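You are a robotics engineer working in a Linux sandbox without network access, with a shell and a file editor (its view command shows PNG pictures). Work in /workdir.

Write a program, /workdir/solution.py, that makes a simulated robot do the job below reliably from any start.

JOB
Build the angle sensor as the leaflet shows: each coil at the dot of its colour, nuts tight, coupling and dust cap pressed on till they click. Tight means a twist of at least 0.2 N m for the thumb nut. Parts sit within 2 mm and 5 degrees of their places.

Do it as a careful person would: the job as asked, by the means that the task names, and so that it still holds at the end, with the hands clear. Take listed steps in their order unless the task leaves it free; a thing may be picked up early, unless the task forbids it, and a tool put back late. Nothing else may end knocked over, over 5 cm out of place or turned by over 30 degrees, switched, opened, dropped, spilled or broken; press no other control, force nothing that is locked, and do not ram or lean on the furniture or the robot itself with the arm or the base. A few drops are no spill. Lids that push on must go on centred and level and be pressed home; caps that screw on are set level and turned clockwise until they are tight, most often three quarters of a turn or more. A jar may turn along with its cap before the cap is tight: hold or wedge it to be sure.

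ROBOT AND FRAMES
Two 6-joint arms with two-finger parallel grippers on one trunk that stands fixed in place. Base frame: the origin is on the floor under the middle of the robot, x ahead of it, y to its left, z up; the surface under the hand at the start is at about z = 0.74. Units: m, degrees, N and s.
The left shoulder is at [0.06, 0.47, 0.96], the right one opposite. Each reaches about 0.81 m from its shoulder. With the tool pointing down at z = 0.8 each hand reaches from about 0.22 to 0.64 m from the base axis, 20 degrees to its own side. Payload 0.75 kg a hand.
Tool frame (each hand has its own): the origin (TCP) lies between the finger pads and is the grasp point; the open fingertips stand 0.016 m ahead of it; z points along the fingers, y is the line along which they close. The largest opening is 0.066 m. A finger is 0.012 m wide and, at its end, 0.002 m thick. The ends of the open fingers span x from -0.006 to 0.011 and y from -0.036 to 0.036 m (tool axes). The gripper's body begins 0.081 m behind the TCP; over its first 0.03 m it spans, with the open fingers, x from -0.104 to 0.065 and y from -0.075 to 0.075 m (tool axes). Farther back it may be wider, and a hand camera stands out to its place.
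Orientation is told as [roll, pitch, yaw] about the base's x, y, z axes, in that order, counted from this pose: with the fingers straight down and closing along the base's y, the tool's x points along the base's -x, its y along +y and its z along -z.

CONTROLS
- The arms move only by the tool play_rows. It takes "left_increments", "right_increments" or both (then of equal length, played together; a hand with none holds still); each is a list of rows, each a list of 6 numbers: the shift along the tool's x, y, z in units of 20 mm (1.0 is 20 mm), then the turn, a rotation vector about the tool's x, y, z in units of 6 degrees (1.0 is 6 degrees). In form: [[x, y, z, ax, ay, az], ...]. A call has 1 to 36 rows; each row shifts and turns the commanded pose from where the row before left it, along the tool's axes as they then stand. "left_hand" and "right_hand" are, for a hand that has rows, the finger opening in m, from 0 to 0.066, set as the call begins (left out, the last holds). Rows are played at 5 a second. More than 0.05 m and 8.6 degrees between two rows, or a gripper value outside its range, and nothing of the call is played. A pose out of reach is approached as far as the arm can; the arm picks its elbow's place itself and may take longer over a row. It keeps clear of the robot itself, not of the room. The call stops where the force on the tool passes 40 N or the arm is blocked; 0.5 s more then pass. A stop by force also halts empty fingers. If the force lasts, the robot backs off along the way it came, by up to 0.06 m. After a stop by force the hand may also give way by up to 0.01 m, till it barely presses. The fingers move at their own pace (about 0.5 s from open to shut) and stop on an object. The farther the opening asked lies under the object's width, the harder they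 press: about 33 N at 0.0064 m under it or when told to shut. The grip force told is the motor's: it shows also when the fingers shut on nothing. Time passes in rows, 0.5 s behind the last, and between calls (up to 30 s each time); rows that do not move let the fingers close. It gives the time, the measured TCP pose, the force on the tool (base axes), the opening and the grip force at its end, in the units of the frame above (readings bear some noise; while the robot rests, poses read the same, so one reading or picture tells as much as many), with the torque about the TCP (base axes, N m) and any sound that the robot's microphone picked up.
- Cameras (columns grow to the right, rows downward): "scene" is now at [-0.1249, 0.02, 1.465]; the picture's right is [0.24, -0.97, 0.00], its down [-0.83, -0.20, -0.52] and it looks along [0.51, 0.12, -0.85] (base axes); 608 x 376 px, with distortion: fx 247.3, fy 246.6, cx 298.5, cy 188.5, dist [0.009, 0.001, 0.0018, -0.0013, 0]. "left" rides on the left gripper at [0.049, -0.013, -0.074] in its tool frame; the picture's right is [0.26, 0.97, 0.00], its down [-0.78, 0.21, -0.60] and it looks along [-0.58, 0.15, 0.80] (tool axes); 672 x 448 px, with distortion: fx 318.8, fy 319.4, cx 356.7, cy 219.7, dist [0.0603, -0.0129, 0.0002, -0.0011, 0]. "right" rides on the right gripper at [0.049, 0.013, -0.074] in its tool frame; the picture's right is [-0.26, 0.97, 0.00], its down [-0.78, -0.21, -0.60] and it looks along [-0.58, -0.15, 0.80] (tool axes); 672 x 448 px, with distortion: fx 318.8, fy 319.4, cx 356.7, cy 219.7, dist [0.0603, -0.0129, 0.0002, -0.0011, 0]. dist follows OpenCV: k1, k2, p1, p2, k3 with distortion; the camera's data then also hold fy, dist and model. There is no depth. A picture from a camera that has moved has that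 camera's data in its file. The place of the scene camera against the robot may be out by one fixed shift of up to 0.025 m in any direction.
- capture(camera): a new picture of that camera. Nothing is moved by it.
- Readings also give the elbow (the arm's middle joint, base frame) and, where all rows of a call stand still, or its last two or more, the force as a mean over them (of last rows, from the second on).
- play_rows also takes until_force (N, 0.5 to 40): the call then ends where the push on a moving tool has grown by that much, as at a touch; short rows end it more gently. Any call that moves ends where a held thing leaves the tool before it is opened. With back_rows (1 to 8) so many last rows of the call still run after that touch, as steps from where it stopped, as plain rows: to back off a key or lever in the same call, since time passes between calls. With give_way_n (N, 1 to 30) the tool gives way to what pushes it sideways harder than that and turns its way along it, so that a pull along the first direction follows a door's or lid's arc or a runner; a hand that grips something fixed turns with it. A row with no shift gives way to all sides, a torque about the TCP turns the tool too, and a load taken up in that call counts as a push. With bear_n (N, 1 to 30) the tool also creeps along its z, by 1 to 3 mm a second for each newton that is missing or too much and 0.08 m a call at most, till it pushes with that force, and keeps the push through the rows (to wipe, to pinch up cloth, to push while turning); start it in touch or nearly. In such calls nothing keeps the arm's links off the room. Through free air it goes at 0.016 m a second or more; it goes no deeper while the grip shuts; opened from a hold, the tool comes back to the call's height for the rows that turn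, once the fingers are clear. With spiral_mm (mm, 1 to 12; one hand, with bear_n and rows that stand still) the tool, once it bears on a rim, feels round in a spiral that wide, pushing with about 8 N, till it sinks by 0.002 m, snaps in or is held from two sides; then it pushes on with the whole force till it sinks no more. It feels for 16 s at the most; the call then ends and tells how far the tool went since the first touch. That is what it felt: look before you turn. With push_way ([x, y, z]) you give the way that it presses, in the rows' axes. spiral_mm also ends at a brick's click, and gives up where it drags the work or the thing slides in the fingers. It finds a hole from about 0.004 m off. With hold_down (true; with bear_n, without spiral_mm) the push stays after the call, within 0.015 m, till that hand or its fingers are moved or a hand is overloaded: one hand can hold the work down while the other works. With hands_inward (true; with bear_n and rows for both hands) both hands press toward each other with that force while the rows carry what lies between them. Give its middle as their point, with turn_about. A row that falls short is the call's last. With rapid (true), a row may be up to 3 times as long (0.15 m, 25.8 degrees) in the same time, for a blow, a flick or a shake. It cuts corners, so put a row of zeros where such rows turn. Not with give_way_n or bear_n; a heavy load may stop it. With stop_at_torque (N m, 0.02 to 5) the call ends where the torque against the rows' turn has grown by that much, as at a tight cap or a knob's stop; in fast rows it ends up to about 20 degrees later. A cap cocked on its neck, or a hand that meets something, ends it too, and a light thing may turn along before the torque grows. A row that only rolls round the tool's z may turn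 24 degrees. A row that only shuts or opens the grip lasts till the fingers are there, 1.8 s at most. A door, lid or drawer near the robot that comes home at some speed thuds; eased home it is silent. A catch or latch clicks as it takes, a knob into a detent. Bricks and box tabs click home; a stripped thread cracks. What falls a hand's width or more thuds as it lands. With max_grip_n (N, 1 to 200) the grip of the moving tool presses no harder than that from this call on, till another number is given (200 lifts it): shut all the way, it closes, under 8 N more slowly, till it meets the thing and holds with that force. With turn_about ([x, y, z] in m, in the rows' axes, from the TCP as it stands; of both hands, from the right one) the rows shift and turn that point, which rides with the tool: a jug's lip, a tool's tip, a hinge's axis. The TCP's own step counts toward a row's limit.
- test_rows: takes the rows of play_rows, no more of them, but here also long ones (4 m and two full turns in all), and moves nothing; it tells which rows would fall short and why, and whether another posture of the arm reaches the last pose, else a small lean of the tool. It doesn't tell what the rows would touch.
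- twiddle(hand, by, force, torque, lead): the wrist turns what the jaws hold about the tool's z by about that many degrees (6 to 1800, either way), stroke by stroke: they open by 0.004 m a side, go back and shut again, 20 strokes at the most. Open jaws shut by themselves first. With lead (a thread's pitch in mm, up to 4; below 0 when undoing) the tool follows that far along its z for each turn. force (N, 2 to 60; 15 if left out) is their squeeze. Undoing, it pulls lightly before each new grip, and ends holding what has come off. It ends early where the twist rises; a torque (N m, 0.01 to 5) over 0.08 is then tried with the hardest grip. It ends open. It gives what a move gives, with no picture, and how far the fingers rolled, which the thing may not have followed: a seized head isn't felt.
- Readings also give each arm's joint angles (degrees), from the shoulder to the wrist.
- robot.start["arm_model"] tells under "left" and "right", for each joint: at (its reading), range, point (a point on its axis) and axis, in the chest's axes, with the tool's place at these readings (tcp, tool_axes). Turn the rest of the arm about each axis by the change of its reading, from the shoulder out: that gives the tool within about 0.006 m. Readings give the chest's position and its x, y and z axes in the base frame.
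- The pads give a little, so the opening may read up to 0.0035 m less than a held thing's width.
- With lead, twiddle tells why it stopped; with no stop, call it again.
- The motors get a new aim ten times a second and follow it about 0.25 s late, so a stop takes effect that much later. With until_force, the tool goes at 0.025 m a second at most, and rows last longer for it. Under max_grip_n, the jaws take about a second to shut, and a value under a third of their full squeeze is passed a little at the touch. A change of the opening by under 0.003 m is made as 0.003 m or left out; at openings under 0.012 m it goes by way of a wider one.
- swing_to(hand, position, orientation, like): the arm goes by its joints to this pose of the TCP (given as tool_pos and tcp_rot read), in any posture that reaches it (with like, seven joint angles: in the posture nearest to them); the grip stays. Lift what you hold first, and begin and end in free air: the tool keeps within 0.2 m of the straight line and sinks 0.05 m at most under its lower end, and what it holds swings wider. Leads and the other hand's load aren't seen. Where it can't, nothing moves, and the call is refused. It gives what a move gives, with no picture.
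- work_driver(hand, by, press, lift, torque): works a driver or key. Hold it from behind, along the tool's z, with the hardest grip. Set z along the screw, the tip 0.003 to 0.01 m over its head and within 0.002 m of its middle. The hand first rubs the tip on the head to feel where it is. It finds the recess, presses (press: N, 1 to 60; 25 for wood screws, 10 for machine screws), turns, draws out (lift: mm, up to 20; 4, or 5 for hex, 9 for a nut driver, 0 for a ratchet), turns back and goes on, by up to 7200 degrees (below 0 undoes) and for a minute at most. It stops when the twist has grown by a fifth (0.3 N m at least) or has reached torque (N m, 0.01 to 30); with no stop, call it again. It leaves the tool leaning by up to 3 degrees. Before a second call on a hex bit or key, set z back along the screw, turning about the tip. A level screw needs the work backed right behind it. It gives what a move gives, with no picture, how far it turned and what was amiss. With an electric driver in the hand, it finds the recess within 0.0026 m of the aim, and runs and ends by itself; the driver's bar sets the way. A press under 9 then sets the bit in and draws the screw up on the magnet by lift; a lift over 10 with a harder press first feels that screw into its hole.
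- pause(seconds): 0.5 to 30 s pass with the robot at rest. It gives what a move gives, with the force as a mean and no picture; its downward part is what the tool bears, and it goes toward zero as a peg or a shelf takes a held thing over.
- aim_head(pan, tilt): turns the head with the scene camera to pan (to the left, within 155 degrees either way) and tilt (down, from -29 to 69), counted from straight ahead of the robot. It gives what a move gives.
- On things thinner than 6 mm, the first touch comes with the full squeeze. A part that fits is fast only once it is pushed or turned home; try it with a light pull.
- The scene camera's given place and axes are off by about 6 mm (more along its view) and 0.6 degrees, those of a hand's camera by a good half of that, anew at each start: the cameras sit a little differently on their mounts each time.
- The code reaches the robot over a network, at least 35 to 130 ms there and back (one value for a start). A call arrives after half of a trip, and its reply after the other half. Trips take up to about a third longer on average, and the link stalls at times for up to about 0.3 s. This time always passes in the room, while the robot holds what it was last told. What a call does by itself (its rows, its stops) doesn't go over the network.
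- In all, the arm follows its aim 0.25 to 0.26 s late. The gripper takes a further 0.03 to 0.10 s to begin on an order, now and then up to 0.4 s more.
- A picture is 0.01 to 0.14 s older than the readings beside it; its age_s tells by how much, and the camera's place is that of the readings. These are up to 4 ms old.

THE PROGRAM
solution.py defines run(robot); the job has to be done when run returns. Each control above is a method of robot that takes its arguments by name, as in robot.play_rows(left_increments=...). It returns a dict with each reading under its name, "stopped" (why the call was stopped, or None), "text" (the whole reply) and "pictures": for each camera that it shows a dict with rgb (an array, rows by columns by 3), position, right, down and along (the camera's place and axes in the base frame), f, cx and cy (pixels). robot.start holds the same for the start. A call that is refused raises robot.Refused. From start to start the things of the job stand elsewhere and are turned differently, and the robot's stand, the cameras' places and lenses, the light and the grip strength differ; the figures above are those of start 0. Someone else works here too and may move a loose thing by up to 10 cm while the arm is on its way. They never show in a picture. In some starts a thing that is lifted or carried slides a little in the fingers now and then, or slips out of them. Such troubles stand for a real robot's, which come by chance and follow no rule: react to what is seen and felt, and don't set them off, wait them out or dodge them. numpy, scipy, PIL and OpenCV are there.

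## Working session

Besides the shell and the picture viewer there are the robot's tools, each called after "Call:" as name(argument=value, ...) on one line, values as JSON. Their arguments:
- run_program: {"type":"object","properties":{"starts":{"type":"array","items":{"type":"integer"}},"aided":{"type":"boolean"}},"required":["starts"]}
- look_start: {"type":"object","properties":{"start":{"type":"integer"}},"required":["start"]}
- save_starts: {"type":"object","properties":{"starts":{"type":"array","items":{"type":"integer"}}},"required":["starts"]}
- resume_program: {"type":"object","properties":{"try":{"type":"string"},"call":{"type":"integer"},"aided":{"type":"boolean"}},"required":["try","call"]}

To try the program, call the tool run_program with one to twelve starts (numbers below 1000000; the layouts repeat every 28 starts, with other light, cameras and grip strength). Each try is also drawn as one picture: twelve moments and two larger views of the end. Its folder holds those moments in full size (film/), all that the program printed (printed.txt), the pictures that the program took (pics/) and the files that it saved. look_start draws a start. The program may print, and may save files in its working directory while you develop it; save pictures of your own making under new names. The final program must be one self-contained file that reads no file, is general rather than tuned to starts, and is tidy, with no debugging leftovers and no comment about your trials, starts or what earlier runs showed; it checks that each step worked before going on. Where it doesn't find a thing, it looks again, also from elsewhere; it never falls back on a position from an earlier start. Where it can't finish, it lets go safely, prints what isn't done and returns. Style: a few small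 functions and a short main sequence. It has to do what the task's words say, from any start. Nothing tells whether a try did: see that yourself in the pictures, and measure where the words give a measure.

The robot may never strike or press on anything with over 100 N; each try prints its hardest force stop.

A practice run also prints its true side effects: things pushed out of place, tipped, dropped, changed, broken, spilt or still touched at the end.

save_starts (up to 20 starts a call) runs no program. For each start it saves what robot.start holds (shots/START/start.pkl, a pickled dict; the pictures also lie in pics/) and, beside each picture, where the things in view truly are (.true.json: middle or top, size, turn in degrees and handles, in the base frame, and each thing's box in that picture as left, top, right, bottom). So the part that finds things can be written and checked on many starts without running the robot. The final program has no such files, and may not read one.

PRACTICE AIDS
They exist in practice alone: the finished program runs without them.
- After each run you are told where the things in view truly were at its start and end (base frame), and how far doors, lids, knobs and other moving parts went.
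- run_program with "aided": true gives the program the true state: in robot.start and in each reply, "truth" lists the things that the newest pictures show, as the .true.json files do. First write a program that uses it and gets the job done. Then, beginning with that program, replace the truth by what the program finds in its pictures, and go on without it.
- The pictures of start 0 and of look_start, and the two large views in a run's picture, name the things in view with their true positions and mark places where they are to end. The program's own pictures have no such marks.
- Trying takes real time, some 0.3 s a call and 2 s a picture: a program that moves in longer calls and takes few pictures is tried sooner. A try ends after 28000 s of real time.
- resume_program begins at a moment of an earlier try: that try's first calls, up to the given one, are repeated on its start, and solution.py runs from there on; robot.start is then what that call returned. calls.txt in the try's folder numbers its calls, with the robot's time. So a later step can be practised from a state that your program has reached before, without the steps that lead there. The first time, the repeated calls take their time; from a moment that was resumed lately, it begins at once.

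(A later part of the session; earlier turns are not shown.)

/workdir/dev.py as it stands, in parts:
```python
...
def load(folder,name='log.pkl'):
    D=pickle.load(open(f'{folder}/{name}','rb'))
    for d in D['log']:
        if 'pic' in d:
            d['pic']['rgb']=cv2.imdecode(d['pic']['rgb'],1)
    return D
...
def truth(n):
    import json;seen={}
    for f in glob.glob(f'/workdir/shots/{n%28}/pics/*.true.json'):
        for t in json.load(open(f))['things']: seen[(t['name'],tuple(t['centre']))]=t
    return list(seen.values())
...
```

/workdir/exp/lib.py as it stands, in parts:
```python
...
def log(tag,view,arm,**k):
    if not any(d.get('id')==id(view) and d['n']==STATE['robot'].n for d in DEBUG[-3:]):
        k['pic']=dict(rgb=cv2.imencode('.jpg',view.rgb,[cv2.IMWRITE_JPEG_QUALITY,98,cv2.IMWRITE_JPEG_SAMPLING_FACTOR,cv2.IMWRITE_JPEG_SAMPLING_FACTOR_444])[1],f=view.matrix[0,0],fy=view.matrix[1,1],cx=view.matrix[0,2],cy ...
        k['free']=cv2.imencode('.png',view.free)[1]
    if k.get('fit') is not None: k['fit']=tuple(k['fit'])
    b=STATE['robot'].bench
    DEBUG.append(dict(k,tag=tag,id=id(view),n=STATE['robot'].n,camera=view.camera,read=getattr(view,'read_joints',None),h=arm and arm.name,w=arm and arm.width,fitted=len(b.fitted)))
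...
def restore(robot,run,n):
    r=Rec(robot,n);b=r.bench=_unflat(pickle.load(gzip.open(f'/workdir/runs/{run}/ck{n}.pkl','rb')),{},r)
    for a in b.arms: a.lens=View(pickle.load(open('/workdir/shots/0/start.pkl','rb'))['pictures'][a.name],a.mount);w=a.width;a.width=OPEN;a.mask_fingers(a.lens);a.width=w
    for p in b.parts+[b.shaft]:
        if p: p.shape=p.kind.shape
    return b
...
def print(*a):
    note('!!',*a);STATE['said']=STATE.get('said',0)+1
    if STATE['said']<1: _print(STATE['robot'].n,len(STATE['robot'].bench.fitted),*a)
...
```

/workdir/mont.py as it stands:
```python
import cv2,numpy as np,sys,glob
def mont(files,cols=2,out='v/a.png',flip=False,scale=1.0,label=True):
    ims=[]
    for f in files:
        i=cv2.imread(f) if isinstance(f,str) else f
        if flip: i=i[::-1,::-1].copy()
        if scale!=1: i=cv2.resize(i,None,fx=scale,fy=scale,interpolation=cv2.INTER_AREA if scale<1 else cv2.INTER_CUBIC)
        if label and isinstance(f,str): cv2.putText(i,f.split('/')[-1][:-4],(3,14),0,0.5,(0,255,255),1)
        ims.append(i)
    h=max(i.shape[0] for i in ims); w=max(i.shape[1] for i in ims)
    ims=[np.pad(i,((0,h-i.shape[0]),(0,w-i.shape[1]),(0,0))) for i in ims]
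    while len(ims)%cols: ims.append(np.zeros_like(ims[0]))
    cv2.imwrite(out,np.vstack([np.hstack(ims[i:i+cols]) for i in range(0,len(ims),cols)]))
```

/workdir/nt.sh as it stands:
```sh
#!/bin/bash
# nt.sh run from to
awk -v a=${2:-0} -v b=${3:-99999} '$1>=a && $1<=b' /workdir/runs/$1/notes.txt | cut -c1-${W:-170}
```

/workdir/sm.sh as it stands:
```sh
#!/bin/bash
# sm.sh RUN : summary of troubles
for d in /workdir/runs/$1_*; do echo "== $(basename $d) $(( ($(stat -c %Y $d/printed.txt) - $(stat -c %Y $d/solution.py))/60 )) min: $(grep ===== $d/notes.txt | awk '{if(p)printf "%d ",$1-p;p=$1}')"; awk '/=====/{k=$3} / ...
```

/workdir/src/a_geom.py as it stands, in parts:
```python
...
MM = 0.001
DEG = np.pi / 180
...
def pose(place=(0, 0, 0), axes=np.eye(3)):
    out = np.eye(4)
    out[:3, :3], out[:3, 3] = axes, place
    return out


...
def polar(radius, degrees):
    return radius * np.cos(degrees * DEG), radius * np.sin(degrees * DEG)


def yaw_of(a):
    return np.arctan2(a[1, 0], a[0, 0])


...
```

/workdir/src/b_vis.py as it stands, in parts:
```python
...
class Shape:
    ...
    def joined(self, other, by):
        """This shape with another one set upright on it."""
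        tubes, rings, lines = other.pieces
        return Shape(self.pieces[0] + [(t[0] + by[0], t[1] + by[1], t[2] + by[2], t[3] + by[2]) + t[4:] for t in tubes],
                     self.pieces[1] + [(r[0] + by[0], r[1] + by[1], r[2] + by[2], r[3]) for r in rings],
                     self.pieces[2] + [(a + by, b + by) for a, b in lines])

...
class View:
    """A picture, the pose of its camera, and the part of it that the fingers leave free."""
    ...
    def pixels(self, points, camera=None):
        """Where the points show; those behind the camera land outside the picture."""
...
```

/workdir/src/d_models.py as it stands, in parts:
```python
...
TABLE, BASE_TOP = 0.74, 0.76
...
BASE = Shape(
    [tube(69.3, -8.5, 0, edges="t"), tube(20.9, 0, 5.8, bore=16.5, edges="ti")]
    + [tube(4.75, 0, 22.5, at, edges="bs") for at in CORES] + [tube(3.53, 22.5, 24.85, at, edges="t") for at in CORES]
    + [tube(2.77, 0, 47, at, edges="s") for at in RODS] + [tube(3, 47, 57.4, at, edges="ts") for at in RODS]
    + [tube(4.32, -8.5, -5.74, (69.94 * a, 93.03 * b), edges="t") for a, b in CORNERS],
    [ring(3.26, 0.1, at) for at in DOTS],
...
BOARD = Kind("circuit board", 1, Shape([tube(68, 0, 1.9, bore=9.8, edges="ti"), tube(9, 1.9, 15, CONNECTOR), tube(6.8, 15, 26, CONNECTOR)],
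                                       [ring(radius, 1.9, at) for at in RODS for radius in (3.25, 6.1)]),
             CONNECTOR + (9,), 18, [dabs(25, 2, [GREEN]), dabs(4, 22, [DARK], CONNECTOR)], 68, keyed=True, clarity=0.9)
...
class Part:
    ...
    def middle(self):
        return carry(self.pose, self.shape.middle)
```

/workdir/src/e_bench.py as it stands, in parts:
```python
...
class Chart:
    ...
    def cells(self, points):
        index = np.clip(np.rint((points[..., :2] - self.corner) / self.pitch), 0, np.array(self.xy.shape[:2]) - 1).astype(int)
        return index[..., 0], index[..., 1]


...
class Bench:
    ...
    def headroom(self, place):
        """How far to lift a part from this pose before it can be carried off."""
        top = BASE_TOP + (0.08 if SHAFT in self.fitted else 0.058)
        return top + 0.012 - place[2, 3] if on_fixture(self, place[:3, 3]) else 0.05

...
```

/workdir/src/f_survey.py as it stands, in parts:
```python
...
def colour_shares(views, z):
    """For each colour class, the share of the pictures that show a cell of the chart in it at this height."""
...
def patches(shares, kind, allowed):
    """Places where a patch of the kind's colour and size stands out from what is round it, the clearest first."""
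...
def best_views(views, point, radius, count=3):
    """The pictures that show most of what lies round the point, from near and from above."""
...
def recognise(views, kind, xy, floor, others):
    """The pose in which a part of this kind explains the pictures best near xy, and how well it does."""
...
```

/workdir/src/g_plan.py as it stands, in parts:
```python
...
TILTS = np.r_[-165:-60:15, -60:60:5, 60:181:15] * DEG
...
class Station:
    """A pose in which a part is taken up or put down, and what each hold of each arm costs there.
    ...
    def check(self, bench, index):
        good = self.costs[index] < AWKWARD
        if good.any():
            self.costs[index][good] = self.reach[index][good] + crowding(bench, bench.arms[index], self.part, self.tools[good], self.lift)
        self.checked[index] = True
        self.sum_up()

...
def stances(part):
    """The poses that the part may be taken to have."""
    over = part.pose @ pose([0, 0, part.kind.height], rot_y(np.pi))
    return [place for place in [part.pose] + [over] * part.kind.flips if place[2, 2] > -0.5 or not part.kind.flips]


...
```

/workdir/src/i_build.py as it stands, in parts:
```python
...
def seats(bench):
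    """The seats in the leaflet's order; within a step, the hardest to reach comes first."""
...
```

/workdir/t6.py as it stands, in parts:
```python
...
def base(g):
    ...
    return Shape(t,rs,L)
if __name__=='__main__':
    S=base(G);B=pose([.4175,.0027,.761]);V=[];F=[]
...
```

```bash
cd /workdir && ./sm.sh 050; ls runs | tail -12; cat dev.py show.py; ls runs/050_start4
```

```text
== 050_start1 20 min: 
    152 4x 0:  The bearing is not in its seat yet.
    219 1x 0:  the fingers did not close on the bearing
    288 2x 0:  something is in the way of the fingers
    366 1x 0:  the bearing does not go in
== 050_start15 100 min: 66 20 21 37 34 24 22 28 27 25 42 
    93 4x 0:  something is in the way of the fingers
    203 1x 3:  the part slipped out of the fingers
    964 4x 11:  no circuit board was found that can be taken
== 050_start2 78 min: 31 22 22 22 25 34 23 24 24 28 25 28 28 40 101 78 62 31 
    217 1x 5:  the arm met something on its way
== 050_start3 88 min: 35 25 42 23 25 22 24 24 27 24 25 33 32 66 133 91 81 25 
== 050_start4 100 min: 36 25 24 24 47 43 22 22 22 30 22 47 48 
    218 1x 4:  The blue coil is not in its seat yet.
    263 1x 5:  The red coil is not in its seat yet.
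    583 3x 13:  something is in the way of the fingers
    1449 3x 13:  no bearing was found that can be taken
== 050_start5 75 min: 33 23 26 23 26 23 20 40 27 31 24 33 32 68 80 63 76 24 
    271 1x 7:  the part slipped out of the fingers
    463 1x 13:  the bearing sits too far askew in the fingers
    465 1x 13:  the part slipped out of the fingers
== 050_start6 86 min: 47 23 21 24 41 48 20 27 27 23 24 33 57 47 120 117 59 27 
    91 1x 0:  the part slipped out of the fingers
    204 1x 4:  the part slipped out of the fingers
    264 1x 5:  The red coil is not in its seat yet.
    684 1x 15:  the part slipped out of the fingers
== 050_start7 100 min: 125 36 30 46 23 43 26 23 43 28 22 36 33 
    144 1x 0:  The bearing is not in its seat yet.
    156 1x 0:  something is in the way of the fingers
    171 1x 0:  the fingers did not close on the bearing
    1067 4x 13:  no bearing was found that can be taken
    1656 1x 13:  something is in the way of the fingers
== 050_start8 69 min: 34 25 21 26 23 20 27 22 27 24 25 30 52 46 78 58 72 24 
    407 1x 12:  the fingers did not close on the end plate
== 050_start9 77 min: 39 22 27 27 23 21 24 94 21 25 28 51 29 49 59 91 67 31 
    277 1x 7:  something is in the way of the fingers
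    452 1x 11:  the circuit board sits too far askew in the fingers
    636 1x 15:  something is in the way of the fingers
    826 1x 18:  something is in the way of the fingers
048_start0
049_start22
050_start1
050_start15
050_start2
050_start3
050_start4
050_start5
050_start6
050_start7
050_start8
050_start9
import pickle,sys,glob,time
for _f in sorted(glob.glob('/workdir/src/*.py')): exec(compile(open(_f).read(),_f,'exec'))
from mont import mont
np.set_printoptions(precision=2,suppress=True,linewidth=200)
def campose(p):
    U,_,V=np.linalg.svd(np.stack([p['right'],p['down'],p['along']],1)); return pose(p['position'],U@V)
def darkmask(v):
    d=(v.smooth.max(2)<62).astype(np.uint8); d=cv2.morphologyEx(d,cv2.MORPH_OPEN,np.ones((5,5)))
    n,lab=cv2.connectedComponents(d); m=np.isin(lab,[l for l in set(lab[330,[5,100,570,666]])|set(lab[440,[60,150,560,620]]) if l])
    v.free&=1-cv2.dilate(m.astype(np.uint8),np.ones((7,7)))
def draw(v,items,s=2,crop=None,others=()):
    im=cv2.resize(v.rgb[...,::-1],None,fx=s,fy=s,interpolation=cv2.INTER_CUBIC)
    allp=[]
    for sh,T in items:
        e=visible_edges(v,sh,T,[o for o in list(items)+list(others) if o[1] is not T])
        allp.append(e.pixels)
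        for p in e.pixels: cv2.circle(im,tuple(np.rint(((p+.5)*s-.5)*16).astype(int)),14,(255,0,255),-1,cv2.LINE_AA,4)
    if crop:
        P=np.vstack(allp); c=(P.min(0)+P.max(0))/2*s if len(P) else np.array([300,200])*s
        im=cv2.getRectSubPix(im,(crop,crop) if np.isscalar(crop) else crop,tuple(map(float,np.rint(c))))
    return im
def refine(fn,G,obs,free,spread=None,reaches=(4,3,2,1.5,1.5),gs=2.0,shared=False):
    """obs: list of [view,pose,others]; refines the geometry G[free] with each pose free (prior: spread)."""
    G=dict(G);n=len(free);prior=np.linalg.inv(spread_of(20,10) if spread is None else spread);G0=dict(G);P0=[o[1].copy() for o in obs]
    for reach in reaches:
        S=fn(G);D=[]
        for k in free:
            g=dict(G);g[k]+=1e-4;D.append(fn(g))
        rows=[]
        for o in obs:
            v,T=o[:2];e=visible_edges(v,S,T,o[2] if len(o)>2 else ())
            off,w=find_edges(v,e,reach);eye=carry(inv(T),v.camera[:3,3]);J=edge_gains(v,e,T[:3,3])
            p0=S.outline(eye)[0];Jg=[]
            for d in D:
                p1=d.outline(eye)[0]
                Jg.append((((p1-p0)[e.index]@T[:3,:3].T)*J[:,:3]).sum(1)/1e-4 if len(p1)==len(p0) else 0*off)
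            rows.append((np.c_[np.array(Jg).T,J],off,w))
        x=np.zeros((len(obs),n+6))
        for it in range(3):
            H=np.eye(n)/gs**2;b=np.array([G0[k]-G[k] for k in free])/gs**2;st=[]
            for (J,off,w),xi,o,p0 in zip(rows,x,obs,P0):
                t=w/(1+((off-J@xi)/(0.45*reach))**2)**2;A=J.T@(t[:,None]*J);c=J.T@(t*off);A[n:,n:]+=prior;c[n:]-=prior@step_between(p0,o[1])
                K=np.linalg.inv(A[n:,n:]);H+=A[:n,:n]-A[:n,n:]@K@A[n:,:n];b+=c[:n]-A[:n,n:]@K@c[n:];st.append((K,A,c))
            g=np.linalg.solve(H,b)
            x=np.array([np.r_[g,K@(c[n:]-A[n:,:n]@g)] for K,A,c in st])
        for k,d in zip(free,g): G[k]+=d
        for o,xi in zip(obs,x): o[1]=nudged(o[1],xi[n:])
    sd=np.sqrt(np.diag(np.linalg.inv(H)))
    print(', '.join('%s=%.2f'%(k,G[k])+('(%.1f)'%s if s>0.1 else '') for k,s in zip(free,sd)))
    return G
class FakeRobot:
    def __init__(s,n): s.start=pickle.load(open(f'/workdir/shots/{n}/start.pkl','rb'))
def load(folder,name='log.pkl'):
    D=pickle.load(open(f'{folder}/{name}','rb'))
    for d in D['log']:
        if 'pic' in d:
            d['pic']['rgb']=cv2.imdecode(d['pic']['rgb'],1)
    return D
def mkview(d,D=None):
    v=View(d['pic'],d['camera']);v.free=cv2.imdecode(d['free'],0) if d['free'][1]==80 and d['free'][2]==78 else np.unpackbits(d['free'])[:v.free.size].reshape(v.free.shape)
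    if D is not None and d.get('read') is not None:
        a=D['arms'][d['h']];v.camera=tool_pose(SIDES[d['h']],d['read']+a['offsets'])@a['mount']
    return v
def truth(n):
    import json;seen={}
    for f in glob.glob(f'/workdir/shots/{n%28}/pics/*.true.json'):
        for t in json.load(open(f))['things']: seen[(t['name'],tuple(t['centre']))]=t
    return list(seen.values())
def remask(v,d,D):
    a=Arm.__new__(Arm);a.width=d['w'];a.mount=D['arms'][d['h']]['mount'];v.free[:]=0;v.free[3:-3,3:-3]=1;a.mask_fingers(v);return v
def surveys(n,run='010'):
    D=load(f'runs/{run}_start{n}');return D,[remask(mkview(d,D),d,D) for d in D['log'] if d['tag']=='survey']
def crop_up(v,p,size_mm,out=260,im=None,s=1):
    """crop round point p, turned so that world up is up"""
    c=v.pixels(np.array(p));u=v.pixels(np.array(p)+[0,0,.01])-c;k=out/(size_mm*MM*319/np.linalg.norm(v.camera[:3,3]-p))
    M=cv2.getRotationMatrix2D(tuple(map(float,(c+.5)*s-.5)),np.degrees(np.arctan2(u[0],-u[1])),k/s);M[:,2]+=out/2-((c+.5)*s-.5)
    return cv2.warpAffine((255*(v.rgb[...,::-1]/255.)**.75).astype(np.uint8) if im is None else im,M,(out,out),flags=cv2.INTER_CUBIC)
def bench_of(folder):
    D=load(folder);n=int(folder.split('start')[1]);b=Bench(FakeRobot(0));b.base=D['base']
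    for a in b.arms: a.offsets,a.mount=D['arms'][a.name]['offsets'],D['arms'][a.name]['mount']
    V=[remask(mkview(d,D),d,D) for d in D['log'] if d['tag']=='survey']
    d=[d for d in D['log'] if d['tag']=='scene'][0];head=mkview(d);head.camera=shifted(head.camera,(b.base[:3,3]-d['found'][0][:3,3])*('calls' not in D))
    b.relief=np.maximum(PLATFORM_TOP,skyline(b,head.colours(CHART.points(TABLE))!=MAT,.17))
    T={(t['name'],tuple(t['centre'])):t for c in D.get('calls',[]) for t in c['reply'].get('truth',[])}
    return b,V,head,(list(T.values()) or truth(n)),D
SETS=[f'runs/010_start{n}' for n in(0,3,6,15,21,22)]+[f'runs/035_start{n}' for n in(29,30,37,42,51,54,55)]
NAME={'circuit board':'round circuit board','bearing':'ball bearing','coupling':'shaft coupling'}
def tname(k): return 'coil' if 'coil' in k.name else NAME.get(k.name,k.name)
# show.py RUN n[:tag] ... : logged pictures with fitted outlines
from dev import *
import re
exec(open('exp/lib.py').read());print=_print
class R: start=None;Refused=None
K={k.name:k for k in KINDS};ims=[];crop=None;s=2
for a in sys.argv[1:]:
    if a[0]=='c': crop=int(a[1:]);continue
    if a[0]=='s': s=float(a[1:]);continue
    if 'start' in a:
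        run=a;L=pickle.load(open(f'runs/{run}/log.pkl','rb'));cks=sorted(int(re.findall(r'ck(\d+)',f)[0]) for f in glob.glob(f'runs/{run}/ck*.pkl'));continue
    n=int(a.rstrip('r'));D=[d for d in L['log'] if d['n']==n];d0=[d for d in D if 'pic' in d][0]
    p=dict(d0['pic']);p['rgb']=cv2.imdecode(p['rgb'],1);v=View(p,d0['camera']);v.free=cv2.imdecode(d0['free'],0)
    b=restore(R,run,max([c for c in cks if c<n] or cks[:1]));items=[]
    for d in D:
        if d.get('fit') is not None: items.append((b.sensor if d['tag'] in('sensor','base') else K[d['kind']].shape,d['fit'][0]))
    im=draw(v,[] if a[-1]=='r' else items,s)
    if crop and items:
        c=v.pixels(carry(items[-1][1],items[-1][0].middle))*s;im=cv2.getRectSubPix(im,(crop,crop),tuple(map(float,np.rint(c))))
    cv2.putText(im,run[-2:]+':'+a,(5,20),0,.7,(0,0,255),2);ims.append(im)
w=max(1,min(len(ims),1400//ims[0].shape[1]));ims+=[0*ims[0]]*(-len(ims)%w)
cv2.imwrite('v/a.png',np.vstack([np.hstack(ims[k:k+w]) for k in range(0,len(ims),w)]))
calls.txt
ck122.pkl
ck147.pkl
ck171.pkl
ck195.pkl
ck242.pkl
ck285.pkl
ck307.pkl
ck329.pkl
ck351.pkl
ck381.pkl
ck403.pkl
ck450.pkl
ck498.pkl
ck86.pkl
film
film.png
log.pkl
notes.txt
pics
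printed.txt
solution.py
```

```bash
cd /workdir && ./nt.sh 050_start4 498 760 | head -70; echo; ./nt.sh 050_start15 86 152 | head -40; ./nt.sh 050_start15 430 600 | head -30
```

```text
498 sensor 0.49 259 [-0.1,0.1,0.0,-0.0,-0.1,-0.0]
498 SEATED? 0.85 326 [0.2,0.3,-0.3,-0.0,0.0,-0.0] free 0.85 326 [0.2,0.2,-0.3,-0.0,0.0,-0.0] true None None
498 ===== 13 bearing t 820 cpu 125 rss [338,249]
500 sensor 0.67 519 [0.2,-0.0,-0.5,-0.0,-0.0,-0.0]
500 lean 0.53 97 [0.4,0.5,0.0,0.5,-0.5,0.0]
535 found bearing 0.71 [652.9,107.6,744.3] 0
573 found bearing 0.69 [654.0,107.4,744.1] 1
573 route bearing 1 left 15.8 45.0 11.75 4.0477357
573 route bearing 1 left 15.8 45.0 11.75 4.0477357
576 loose 0.66 0 [-0.2,-1.1,-0.2,-1.5,-0.3,-0.3]
583 STOP stopped in row 6 (left hand): the force on the tool passed its limit at 40 N (the readings are from after the 
583 !! Trying again: something is in the way of the fingers
587 sensor 0.68 520 [-0.2,0.2,-0.2,0.2,-0.0,-0.1]
587 lean 0.55 97 [0.3,0.2,-0.0,0.2,-0.4,0.0]
618 found bearing 0.76 [653.5,107.1,743.5] 0
658 found bearing 0.75 [653.5,107.1,744.1] 0
694 found bearing 0.74 [654.1,106.4,743.1] 0
734 found bearing 0.71 [652.8,107.5,744.7] 1

88 found coupling 0.95 [285.8,-44.8,747.7] 0
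88 found spacer 0.95 [365.7,111.9,758.1] 0
88 found spacer 0.93 [450.5,482.5,758.6] 0
88 found bearing 0.87 [373.5,-232.7,744.2] 4
88 found dust cap 0.87 [441.4,-33.2,748.6] 2
88 found magnet shaft 0.86 [516.1,339.7,780.2] 0
88 found thumb nut 0.81 [293.6,182.3,746.4] 5
88 found yellow coil 0.81 [307.7,468.4,758.8] 0
88 found blue coil 0.79 [283.0,394.1,753.3] 1
88 found yellow coil 0.78 [320.6,532.7,753.3] 0
88 found red coil 0.77 [332.5,251.4,752.2] 0
88 found blue coil 0.76 [417.0,535.2,753.7] 2
88 found end plate 0.73 [541.7,-195.9,751.5] 0
88 found bearing 0.7 [619.0,76.9,744.2] 4
88 found thumb nut 0.68 [284.6,125.3,747.3] 9
88 found thumb nut 0.65 [280.0,276.9,746.5] 9
88 found red coil 0.58 [437.9,439.9,751.4] 89
88 found spacer 0.5 [387.4,291.5,745.7] 85
88 ===== 0 bearing t 156 cpu 54 rss [281,191]
88 route bearing 1 left 5.46 30.0 3.5 1.9622406
88 route bearing 2 right 3.31 5.0 0.22 0.17682166
90 loose 0.58 0 [-1.0,-0.2,0.1,-0.7,5.3,0.2]
93 !! Trying again: something is in the way of the fingers
95 route bearing 1 left 5.46 30.0 3.5 1.9622406
95 route bearing 2 right 3.15 0.0 0.12 0.1271043
97 loose 0.63 0 [0.1,0.3,-0.7,1.1,1.0,-0.1]
101 !! Trying again: something is in the way of the fingers
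103 route bearing 1 left 5.46 30.0 3.5 1.9622406
103 route bearing 2 right 3.16 0.0 0.12 0.1271043
106 loose 0.58 0 [-0.1,0.4,-0.1,0.3,1.4,-0.1]
109 !! Trying again: something is in the way of the fingers
111 route bearing 1 left 5.46 30.0 3.5 1.9622406
111 route bearing 2 right 3.15 0.0 0.12 0.1271043
113 loose 0.67 0 [0.1,0.1,-0.6,-0.5,-1.6,0.2]
115 !! Trying again: something is in the way of the fingers
117 route bearing 1 left 5.46 30.0 3.5 1.9622406
117 route bearing 1 left 5.46 30.0 3.5 1.9622406
120 loose 0.7 0 [0.8,1.1,0.2,3.7,-3.2,0.2]
128 gripped 30.6 [-0.4,0.0,0.1] q3 43.16
130 held 0.61 163 [-0.9,-0.1,0.9,-0.5,1.0,0.5]
434 sensor 0.72 460 [-0.5,-0.0,-0.3,0.0,0.1,0.0]
434 SEATED? 0.65 66 [-0.4,-0.2,-0.0,-0.2,0.1,0.0] free 0.67 63 [-0.4,-0.4,-0.7,-0.6,0.0,-0.0] true None None
434 ===== 11 circuit board t 807 cpu 155 rss [349,259]
437 sensor 0.7 1467 [-0.1,0.1,-0.2,0.0,-0.1,0.0]
437 lean 0.68 174 [-0.4,0.4,1.0,0.2,-0.0,0.0]
```

View /workdir/runs/050_start4/film.png

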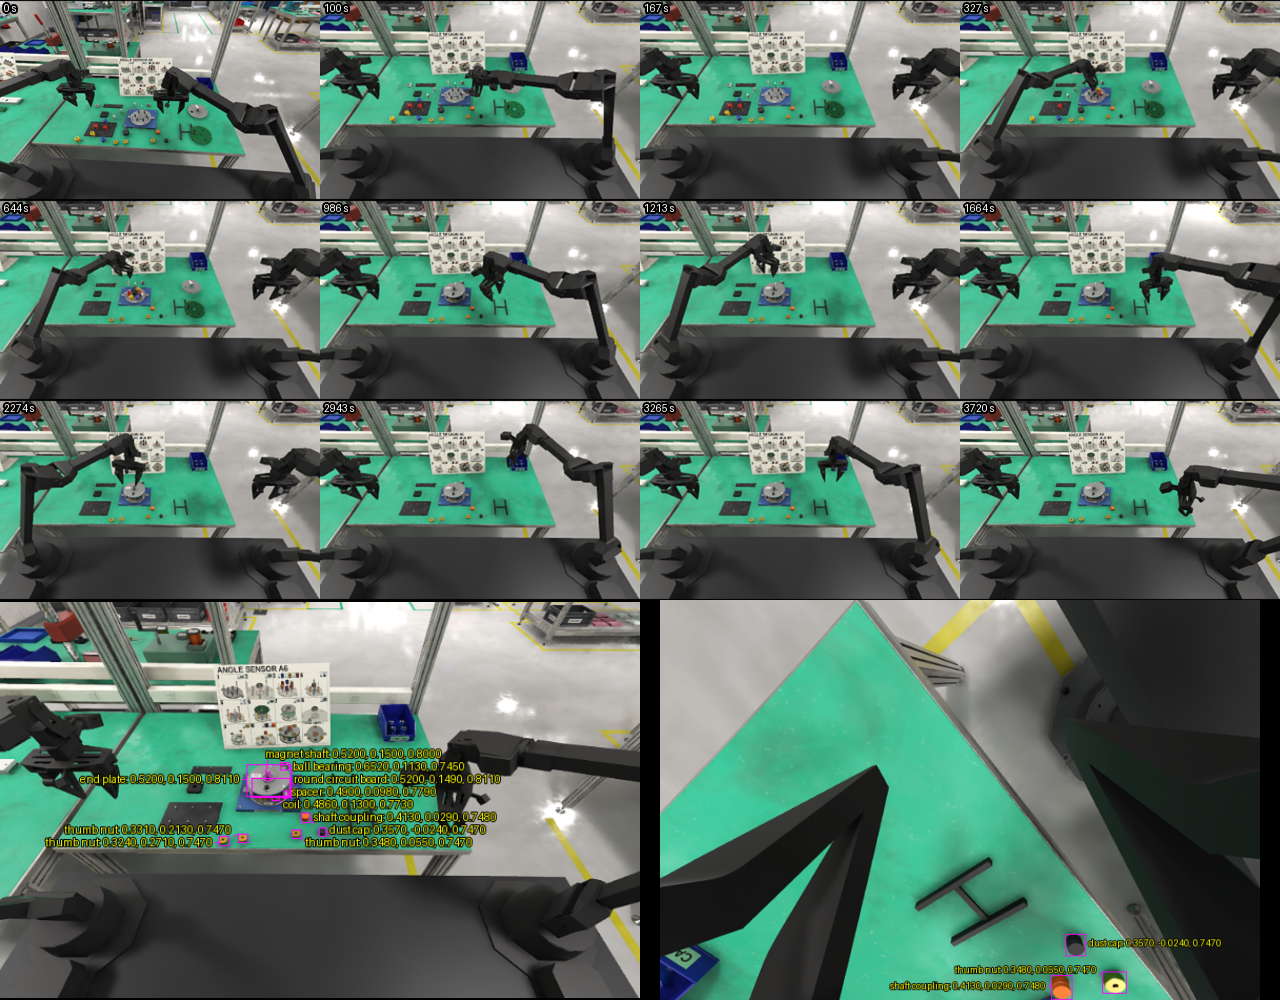

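```bash
cd /workdir && cat > t52.py <<'E'
from dev import *
for n in range(28):
    T=truth(n);h=[t for t in T if 'housing' in t['name']][0]
    def d(c): return min(np.hypot(c[0]-.06,c[1]-s*.47) for s in(1,-1))
    far=sorted([(round(d(t['centre']),3),t['name'][-7:],tuple(np.round(t['centre'][:2],3).tolist())) for t in T if any(k in t['name'] for k in('bearing','coil','shaft','spacer','nut','cap','plate','board'))],reverse=True)
    print(n,np.round(h['centre'][:2],2),round(d(h['centre']),3),[f for f in far if f[0]>.6 or 'bearing' in f[1]])
E
python t52.py; ./nt.sh 050_start4 86 122 | grep -v found;  ./nt.sh 050_start7 86 100 | grep -E "route|bearing"
```

```text
86 ===== 0 bearing t 154 cpu 35 rss [273,184]
86 route bearing 1 left 0.61 0.0 0.27 0.3378599
89 loose 0.82 0 [0.1,0.4,-1.3,1.9,1.0,0.1]
97 gripped 30.8 [-0.6,-1.1,-0.6] q3 48.37
99 held 0.71 162 [1.0,0.1,-2.0,-0.2,3.4,0.0]
102 held 0.62 162 [-0.2,0.2,0.6,0.3,-0.0,-0.0]
102 sensor 0.58 311 [0.1,0.2,-0.6,0.2,-0.0,0.1]
105 rim 5.72
106  peck 0 [-0.1,0.2] 0.0 dz -1.5
112 press 4 [0.1,0.0,4.5] 
113 press 8 [1.0,-0.8,4.5] 
114 press 12 [1.0,-0.7,4.4] 
115 press 16 [1.1,-0.7,4.4] 
116 press 20 [1.0,-0.7,0.3] 
117 press 24 [1.1,-0.5,-0.2] 
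118 press 28 [1.1,-0.4,-0.2] 
122 sensor 0.75 646 [-0.4,0.2,-0.3,0.1,-0.1,-0.1]
122 SEATED? 0.71 164 [-0.3,0.2,-0.1,-0.0,-0.1,-0.0] free 0.73 165 [0.3,-0.1,-1.1,-1.1,-2.1,-0.1] true None None
122 ===== 1 yellow coil t 215 cpu 38 rss [296,193]
122 route yellow coil 1 left 0.33 15.0 0.07 0.2531244Traceback (most recent call last):
  File "/workdir/t52.py", line 3, in <module>
    T=truth(n);h=[t for t in T if 'housing' in t['name']][0]
                 ~~~~~~~~~~~~~~~~~~~~~~~~~~~~~~~~~~~~~~~~^^^
IndexError: list index out of range
```

```bash
cd /workdir && sed -i "s/if 'housing' in t\['name'\]\]\[0\]/if 'housing' in t['name']];h=h[0] if h else dict(centre=[0,0])/" t52.py && python t52.py; grep -E "route bearing|found bearing" runs/050_start7/notes.txt | head -20
```

```text
0 [0 0] 0.474 [(np.float64(0.683), 't shaft', (0.578, 0.025)), (np.float64(0.627), 'bearing', (0.573, -0.11)), (np.float64(0.601), 'spacer', (0.544, 0.114)), (np.float64(0.565), 'bearing', (0.517, -0.137))]
1 [0 0] 0.474 [(np.float64(0.601), 'spacer', (0.629, 0.275)), (np.float64(0.496), 'bearing', (0.224, 0.002)), (np.float64(0.405), 'bearing', (0.456, -0.387))]
2 [0 0] 0.474 [(np.float64(0.707), 'bearing', (0.6, -0.013)), (np.float64(0.679), 'bearing', (0.604, 0.064)), (np.float64(0.67), 't shaft', (0.722, 0.37)), (np.float64(0.622), 'spacer', (0.58, -0.128))]
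3 [0 0] 0.474 [(np.float64(0.688), 'bearing', (0.635, 0.092)), (np.float64(0.649), 'd plate', (0.687, -0.304)), (np.float64(0.628), 'spacer', (0.662, 0.291)), (np.float64(0.331), 'bearing', (0.327, 0.274))]
4 [0 0] 0.474 [(np.float64(0.691), 'bearing', (0.652, 0.113)), (np.float64(0.631), 'spacer', (0.637, 0.214)), (np.float64(0.565), 'bearing', (0.624, 0.499))]
5 [0 0] 0.474 [(np.float64(0.653), 'spacer', (0.603, 0.107)), (np.float64(0.603), 't shaft', (0.652, 0.357)), (np.float64(0.542), 'bearing', (0.484, -0.132)), (np.float64(0.444), 'bearing', (0.241, 0.065))]
6 [0 0] 0.474 [(np.float64(0.61), 'd plate', (0.616, -0.218)), (np.float64(0.56), 'bearing', (0.395, 0.021)), (np.float64(0.419), 'bearing', (0.337, 0.156))]
7 [0 0] 0.474 [(np.float64(0.721), 'spacer', (0.641, 0.043)), (np.float64(0.721), 'bearing', (0.648, -0.053)), (np.float64(0.617), 'd plate', (0.655, -0.306)), (np.float64(0.598), 'bearing', (0.541, 0.115))]
8 [0 0] 0.474 [(np.float64(0.619), 'spacer', (0.59, 0.15)), (np.float64(0.551), 'bearing', (0.585, 0.302)), (np.float64(0.457), 'bearing', (0.496, -0.333))]
9 [0 0] 0.474 [(np.float64(0.501), 'bearing', (0.249, -0.006)), (np.float64(0.478), 'bearing', (0.531, 0.391))]
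10 [0 0] 0.474 [(np.float64(0.725), 'spacer', (0.685, 0.102)), (np.float64(0.717), 'spacer', (0.701, 0.148)), (np.float64(0.702), 'bearing', (0.635, 0.067)), (np.float64(0.668), 'coil', (0.66, 0.177)), (np.float64(0.637), 'bearing', (0.541, -0.053)), (np.float64(0.605), 'd plate', (0.591, -0.181))]
11 [0 0] 0.474 [(np.float64(0.64), 'bearing', (0.694, 0.384)), (np.float64(0.416), 'bearing', (0.231, 0.091))]
12 [0 0] 0.474 [(np.float64(0.668), 't shaft', (0.635, 0.13)), (np.float64(0.601), 'bearing', (0.546, -0.117)), (np.float64(0.376), 'bearing', (0.425, -0.378))]
13 [0 0] 0.474 [(np.float64(0.677), 'spacer', (0.616, 0.083)), (np.float64(0.62), 'd plate', (0.641, -0.255)), (np.float64(0.613), 'spacer', (0.659, 0.34)), (np.float64(0.572), 'bearing', (0.565, 0.202)), (np.float64(0.433), 'bearing', (0.379, -0.177))]
14 [0 0] 0.474 [(np.float64(0.679), 't shaft', (0.708, 0.268)), (np.float64(0.672), 'bearing', (0.604, -0.075)), (np.float64(0.644), 'spacer', (0.646, 0.203)), (np.float64(0.601), 'd plate', (0.631, -0.283)), (np.float64(0.315), 'bearing', (0.344, 0.334))]
15 [0 0] 0.474 [(np.float64(0.69), 'bearing', (0.626, 0.075)), (np.float64(0.395), 'bearing', (0.377, -0.235))]
16 [0 0] 0.474 [(np.float64(0.722), 'bearing', (0.654, 0.06)), (np.float64(0.69), 'spacer', (0.653, 0.117)), (np.float64(0.685), 'spacer', (0.725, 0.306)), (np.float64(0.651), 'd plate', (0.685, -0.288)), (np.float64(0.423), 'bearing', (0.482, 0.435))]
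17 [0 0] 0.474 [(np.float64(0.652), 'spacer', (0.561, 0.053)), (np.float64(0.644), 'bearing', (0.549, -0.051)), (np.float64(0.453), 'bearing', (0.437, 0.218))]
18 [0 0] 0.474 [(np.float64(0.722), 'spacer', (0.624, -0.02)), (np.float64(0.622), 'bearing', (0.599, 0.16)), (np.float64(0.62), 'spacer', (0.568, -0.114)), (np.float64(0.501), 'bearing', (0.478, 0.194))]
19 [0 0] 0.474 [(np.float64(0.723), 'd plate', (0.696, -0.127)), (np.float64(0.573), 'bearing', (0.632, 0.446)), (np.float64(0.532), 'bearing', (0.419, -0.078))]
20 [0 0] 0.474 [(np.float64(0.566), 'bearing', (0.493, -0.105)), (np.float64(0.318), 'bearing', (0.356, -0.353))]
21 [0 0] 0.474 [(np.float64(0.616), 'd plate', (0.609, -0.19)), (np.float64(0.45), 'bearing', (0.432, -0.216)), (np.float64(0.416), 'bearing', (0.475, 0.504))]
22 [0 0] 0.474 [(np.float64(0.649), 'd plate', (0.646, -0.191)), (np.float64(0.642), 'spacer', (0.597, 0.118)), (np.float64(0.571), 'bearing', (0.631, 0.461)), (np.float64(0.436), 'bearing', (0.458, -0.291))]
23 [0 0] 0.474 [(np.float64(0.711), 'spacer', (0.66, 0.089)), (np.float64(0.65), 'd plate', (0.685, -0.29)), (np.float64(0.631), 'spacer', (0.669, 0.303)), (np.float64(0.482), 'bearing', (0.532, 0.374)), (np.float64(0.443), 'bearing', (0.342, -0.128))]
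24 [0 0] 0.474 [(np.float64(0.582), 'bearing', (0.542, 0.143)), (np.float64(0.4), 'bearing', (0.294, -0.145))]
25 [0 0] 0.474 [(np.float64(0.68), 'bearing', (0.569, 0.019)), (np.float64(0.408), 'bearing', (0.265, -0.117))]
26 [0 0] 0.474 [(np.float64(0.688), 'd plate', (0.627, -0.081)), (np.float64(0.672), 'bearing', (0.656, 0.159)), (np.float64(0.668), 'bearing', (0.696, 0.267)), (np.float64(0.637), 'spacer', (0.691, 0.384))]
27 [0 0] 0.474 [(np.float64(0.695), 'bearing', (0.65, 0.102)), (np.float64(0.619), 'spacer', (0.609, 0.184)), (np.float64(0.537), 'bearing', (0.593, 0.407))]
83 found bearing 0.89 [646.9,-54.5,745.0] 0
83 found bearing 0.86 [539.6,112.7,746.2] 0
83 route bearing 1 left 3.37 35.0 0.74 2.6265426
144 route bearing 1 right 4.57 20.0 3.38 1.1844248
144 route bearing 1 right 4.57 20.0 3.38 1.1844248
158 route bearing 1 left 8.05 40.0 4.91 3.137267
158 route bearing 1 left 8.05 40.0 4.91 3.137267
173 route bearing 1 right 7.86 30.0 5.89 1.9701357
173 route bearing 1 right 7.86 30.0 5.89 1.9701357
639 found bearing 0.84 [646.7,-54.6,745.6] 0
679 found bearing 0.87 [647.0,-54.8,745.3] 0
717 found bearing 0.9 [647.2,-54.3,745.1] 0
753 found bearing 0.85 [646.4,-54.8,745.3] 0
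791 found bearing 0.54 [646.4,-55.5,746.5] 1
829 found bearing 0.75 [647.1,-54.2,744.7] 1
871 found bearing 0.83 [647.0,-54.8,745.7] 0
911 found bearing 0.84 [646.4,-55.0,745.4] 0
949 found bearing 0.85 [646.5,-54.6,745.6] 0
989 found bearing 0.89 [646.3,-54.8,745.7] 0
1029 found bearing 0.88 [647.1,-54.7,745.1] 0
```

```bash
cd /workdir && python - <<'E'
from dev import *
for t in truth(15):
    if not any(k in t['name'] for k in('coil','nut','spacer')): print({k:v for k,v in t.items() if k not in('box',)})
L=pickle.load(open('runs/050_start15/log.pkl','rb'))
print([(d['n'],d['tag'],d['h']) for d in L['log'] if d['n']<100 and d['tag']!='base'])
E
python show.py s1 050_start15 90 97
```

```text
{'name': 'ball bearing', 'centre': [0.626, 0.075, 0.745], 'size': [0.032, 0.032, 0.01], 'yaw': 127.0, 'tilt': 0, 'foot_top_z': [0.74, 0.75]}
{'name': 'ball bearing', 'centre': [0.377, -0.235, 0.745], 'size': [0.032, 0.032, 0.01], 'yaw': 115.0, 'tilt': 0, 'foot_top_z': [0.74, 0.75]}
{'name': 'magnet shaft', 'centre': [0.524, 0.338, 0.779], 'size': [0.038, 0.038, 0.079], 'yaw': -75.0, 'tilt': 0, 'foot_top_z': [0.74, 0.819]}
{'name': 'round circuit board', 'centre': [0.372, -0.164, 0.763], 'size': [0.136, 0.136, 0.026], 'yaw': 99.0, 'tilt': 0, 'foot_top_z': [0.75, 0.776]}
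{'name': 'end plate', 'centre': [0.545, -0.198, 0.751], 'size': [0.14, 0.14, 0.022], 'yaw': -175.0, 'tilt': 0, 'foot_top_z': [0.74, 0.762]}
[(4, 'scene', None), (45, 'survey', 'left'), (47, 'survey', 'left'), (49, 'survey', 'left'), (51, 'survey', 'left'), (53, 'survey', 'left'), (55, 'survey', 'left'), (57, 'survey', 'left'), (59, 'survey', 'left'), (61, 'survey', 'left'), (63, 'survey', 'left'), (65, 'survey', 'left'), (67, 'survey', 'left'), (70, 'survey', 'right'), (72, 'survey', 'right'), (74, 'survey', 'right'), (76, 'survey', 'right'), (78, 'survey', 'right'), (80, 'survey', 'right'), (82, 'survey', 'right'), (84, 'survey', 'right'), (86, 'survey', 'right'), (88, 'survey', 'right'), (90, 'loose', None), (97, 'loose', None)]
```

View /workdir/v/a.png

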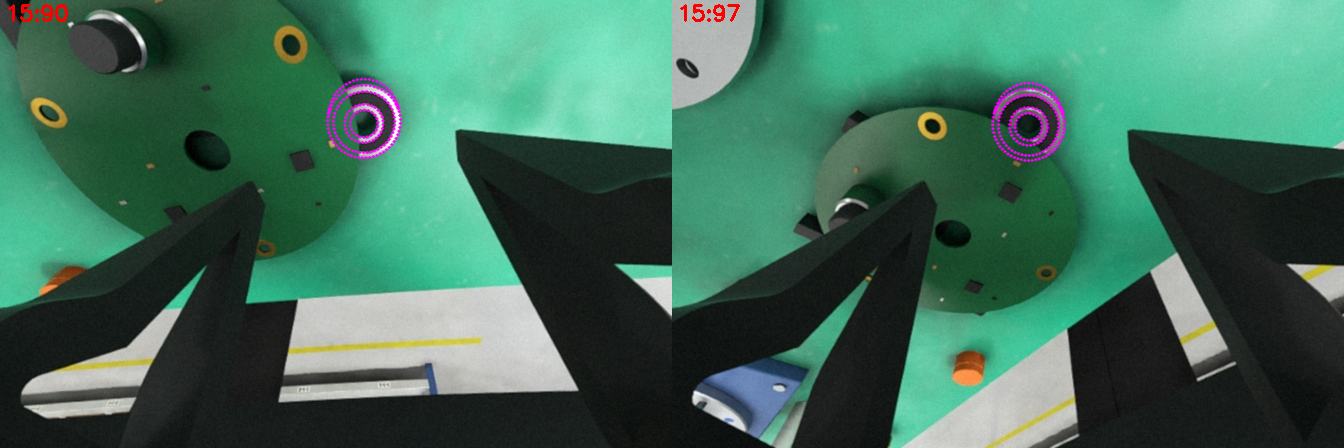

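```bash
cd /workdir && cat > t53.py <<'E'
from dev import *
exec(open('exp/lib.py').read());print=_print
def note(*a): pass
def log(*a,**k): pass
class R: start=None;Refused=None
def views_of(run,lo,hi,tag='survey'):
    L=pickle.load(open(f'runs/{run}/log.pkl','rb'));V=[]
    for d in L['log']:
        if lo<=d['n']<=hi and d['tag']==tag and 'pic' in d:
            p=dict(d['pic']);p['rgb']=cv2.imdecode(p['rgb'],1);v=View(p,d['camera']);v.free=cv2.imdecode(d['free'],0);v.n=d['n'];V.append(v)
    return V
if __name__=='__main__':
    run='050_start15';b=restore(R,run,88);V=views_of(run,0,88)
    sh=colour_shares(V,TABLE+.012)
    print(patches(sh,BOARD,b.top))
    for xy in patches(sh,BOARD,b.top)[:3]: print(recognise(V,BOARD,xy,TABLE,[(b.sensor,b.base)]))
    bv=best_views(V,np.array([.37,-.164,.75]),.072)
    pal=np.array([[128,128,128],[150,255,100],[0,100,0],[0,0,0],[255,255,255],[0,0,255],[0,128,255],[0,255,255],[255,0,0]],np.uint8)
    cv2.imwrite('v/a.png',cv2.resize(np.vstack([np.hstack([v.rgb[...,::-1] for v in bv]),np.hstack([pal[v.classes] for v in bv])]),None,fx=.66,fy=.66,interpolation=cv2.INTER_AREA))
    for v in bv:
        hsv=cv2.cvtColor(cv2.GaussianBlur(v.rgb.astype(np.float32),(0,0),.7)/255,cv2.COLOR_RGB2HSV)
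        for r,z in((25,.752),(50,.752),(100,.74)):
            P=np.array([np.r_[np.add(polar(r*MM,a),(.37,-.164)),z] for a in range(0,360,10)]);print(v.n,r,np.percentile(hsv[v.cells(v.pixels(P))],[20,50,80],axis=0).T.ravel())
E
python t53.py
```

```text
[[ 0.37 -0.16]]
(np.float64(0.8451699790317071), array([[-0.99,  0.15, -0.01,  0.37],
       [-0.15, -0.99,  0.  , -0.16],
       [-0.01,  0.01,  1.  ,  0.75],
       [ 0.  ,  0.  ,  0.  ,  1.  ]]))
86 25 [139.2  141.64 142.57   0.45   0.56   0.62   0.45   0.46   0.48]
86 50 [136.66 140.48 142.53   0.32   0.5    0.63   0.44   0.48   0.5 ]
86 100 [157.02 158.25 158.94   0.59   0.64   0.66   0.62   0.72   0.79]
82 25 [138.44 139.47 140.32   0.41   0.46   0.51   0.36   0.4    0.44]
82 50 [136.88 140.39 142.     0.35   0.48   0.6    0.32   0.41   0.46]
82 100 [157.56 158.26 158.78   0.58   0.62   0.66   0.58   0.66   0.73]
84 25 [137.55 138.88 139.74   0.35   0.38   0.44   0.48   0.55   0.59]
84 50 [137.49 140.19 141.6    0.36   0.43   0.53   0.38   0.51   0.57]
84 100 [156.25 157.45 158.78   0.58   0.62   0.63   0.63   0.73   0.86]
```

View /workdir/v/a.png

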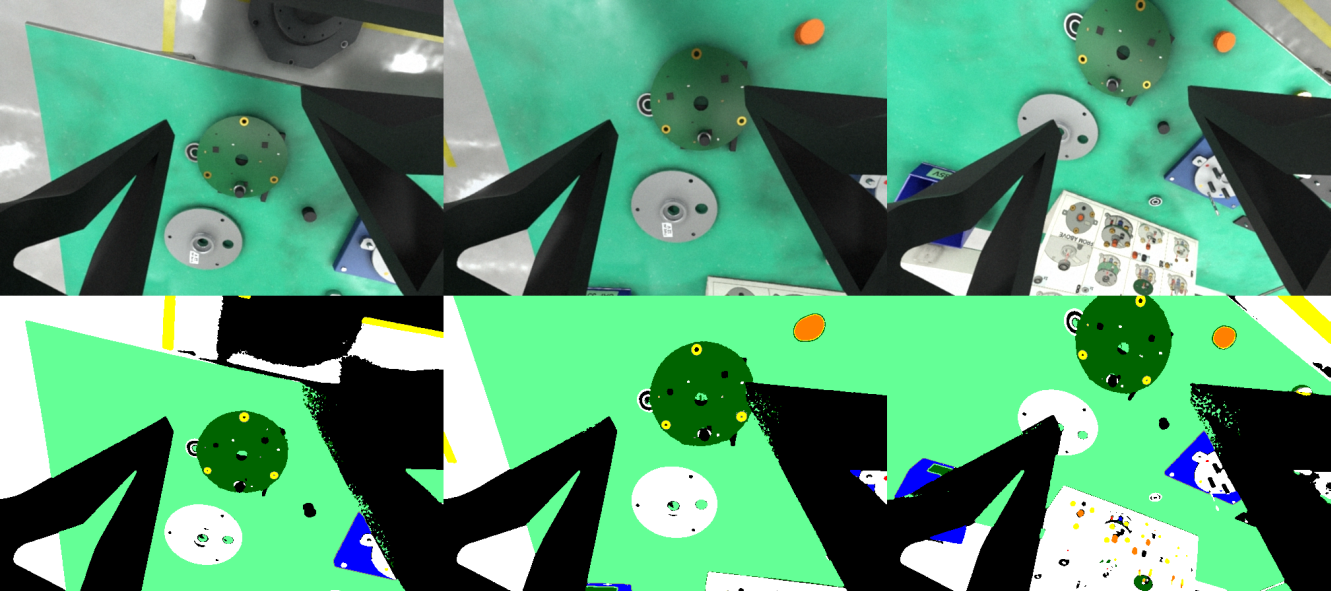

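```bash
cd /workdir && cat > t54.py <<'E'
from t53 import *
import re
def ease(b,part):
    best=(999,)
    for place in stances(part):
        s=Station(b,part,place,b.headroom(part.pose))
        for k in(0,1): s.check(b,k)
        i=np.unravel_index(s.summary.argmin(),s.summary.shape);best=min(best,(round(float(s.summary.min()),1),'LR'[i[0]],round(TILTS[i[1]]/DEG)))
    return best
for d in sorted(glob.glob('runs/050_*')):
    run=d[5:];n=min(int(re.findall(r'ck(\d+)',f)[0]) for f in glob.glob(d+'/ck*'));b=restore(R,run,n);S=seats(b);print(run,b.base[:2,3],round(yaw_of(b.base)/DEG));t=time.time()
    for p in list(b.parts):
        if np.linalg.norm(p.middle-b.base[:3,3])>.25: continue
        b.sensor=BASE;now=ease(b,p);last=max(k for k,s in enumerate(S) if s.kind is p.kind)
        for s in S[:last]: b.sensor=b.sensor.joined(s.kind.shape,s.pose[:3,3])
        later=ease(b,p)
        if max(now[0],later[0])>1.5: print('  ',p.kind.name,p.middle[:2],now,later)
    print('   t',time.time()-t)
E
python t54.py
```

```text
050_start1 [ 0.42 -0.  ] 0
   t 22.73041343688965
050_start15 [0.46 0.15] 0
   bearing [0.62 0.08] (3.3, 'L', 35) (3.5, 'L', 30)
   t 13.15749478340149
050_start2 [0.47 0.04] 0
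   bearing [ 0.6  -0.02] (1.6, 'R', 40) (2.0, 'R', -40)
   bearing [0.61 0.06] (1.3, 'L', 35) (2.6, 'L', 45)
   t 17.587095022201538
050_start3 [ 0.52 -0.  ] 0
   bearing [0.63 0.09] (1.8, 'L', 35) (2.3, 'L', -30)
   t 9.621577739715576
050_start4 [0.52 0.14] 0
   bearing [0.65 0.11] (3.3, 'L', 40) (999,)
   t 14.22800612449646
050_start5 [0.42 0.05] 0
   t 19.40746259689331
050_start6 [0.52 0.1 ] 0
   t 17.483978271484375
050_start7 [ 0.52 -0.05] 0
   bearing [ 0.65 -0.05] (2.7, 'R', 45) (999,)
   t 12.540371417999268
050_start8 [0.42 0.05] 1
   t 17.627912521362305
050_start9 [0.37 0.05] 0
   t 34.97024726867676
```

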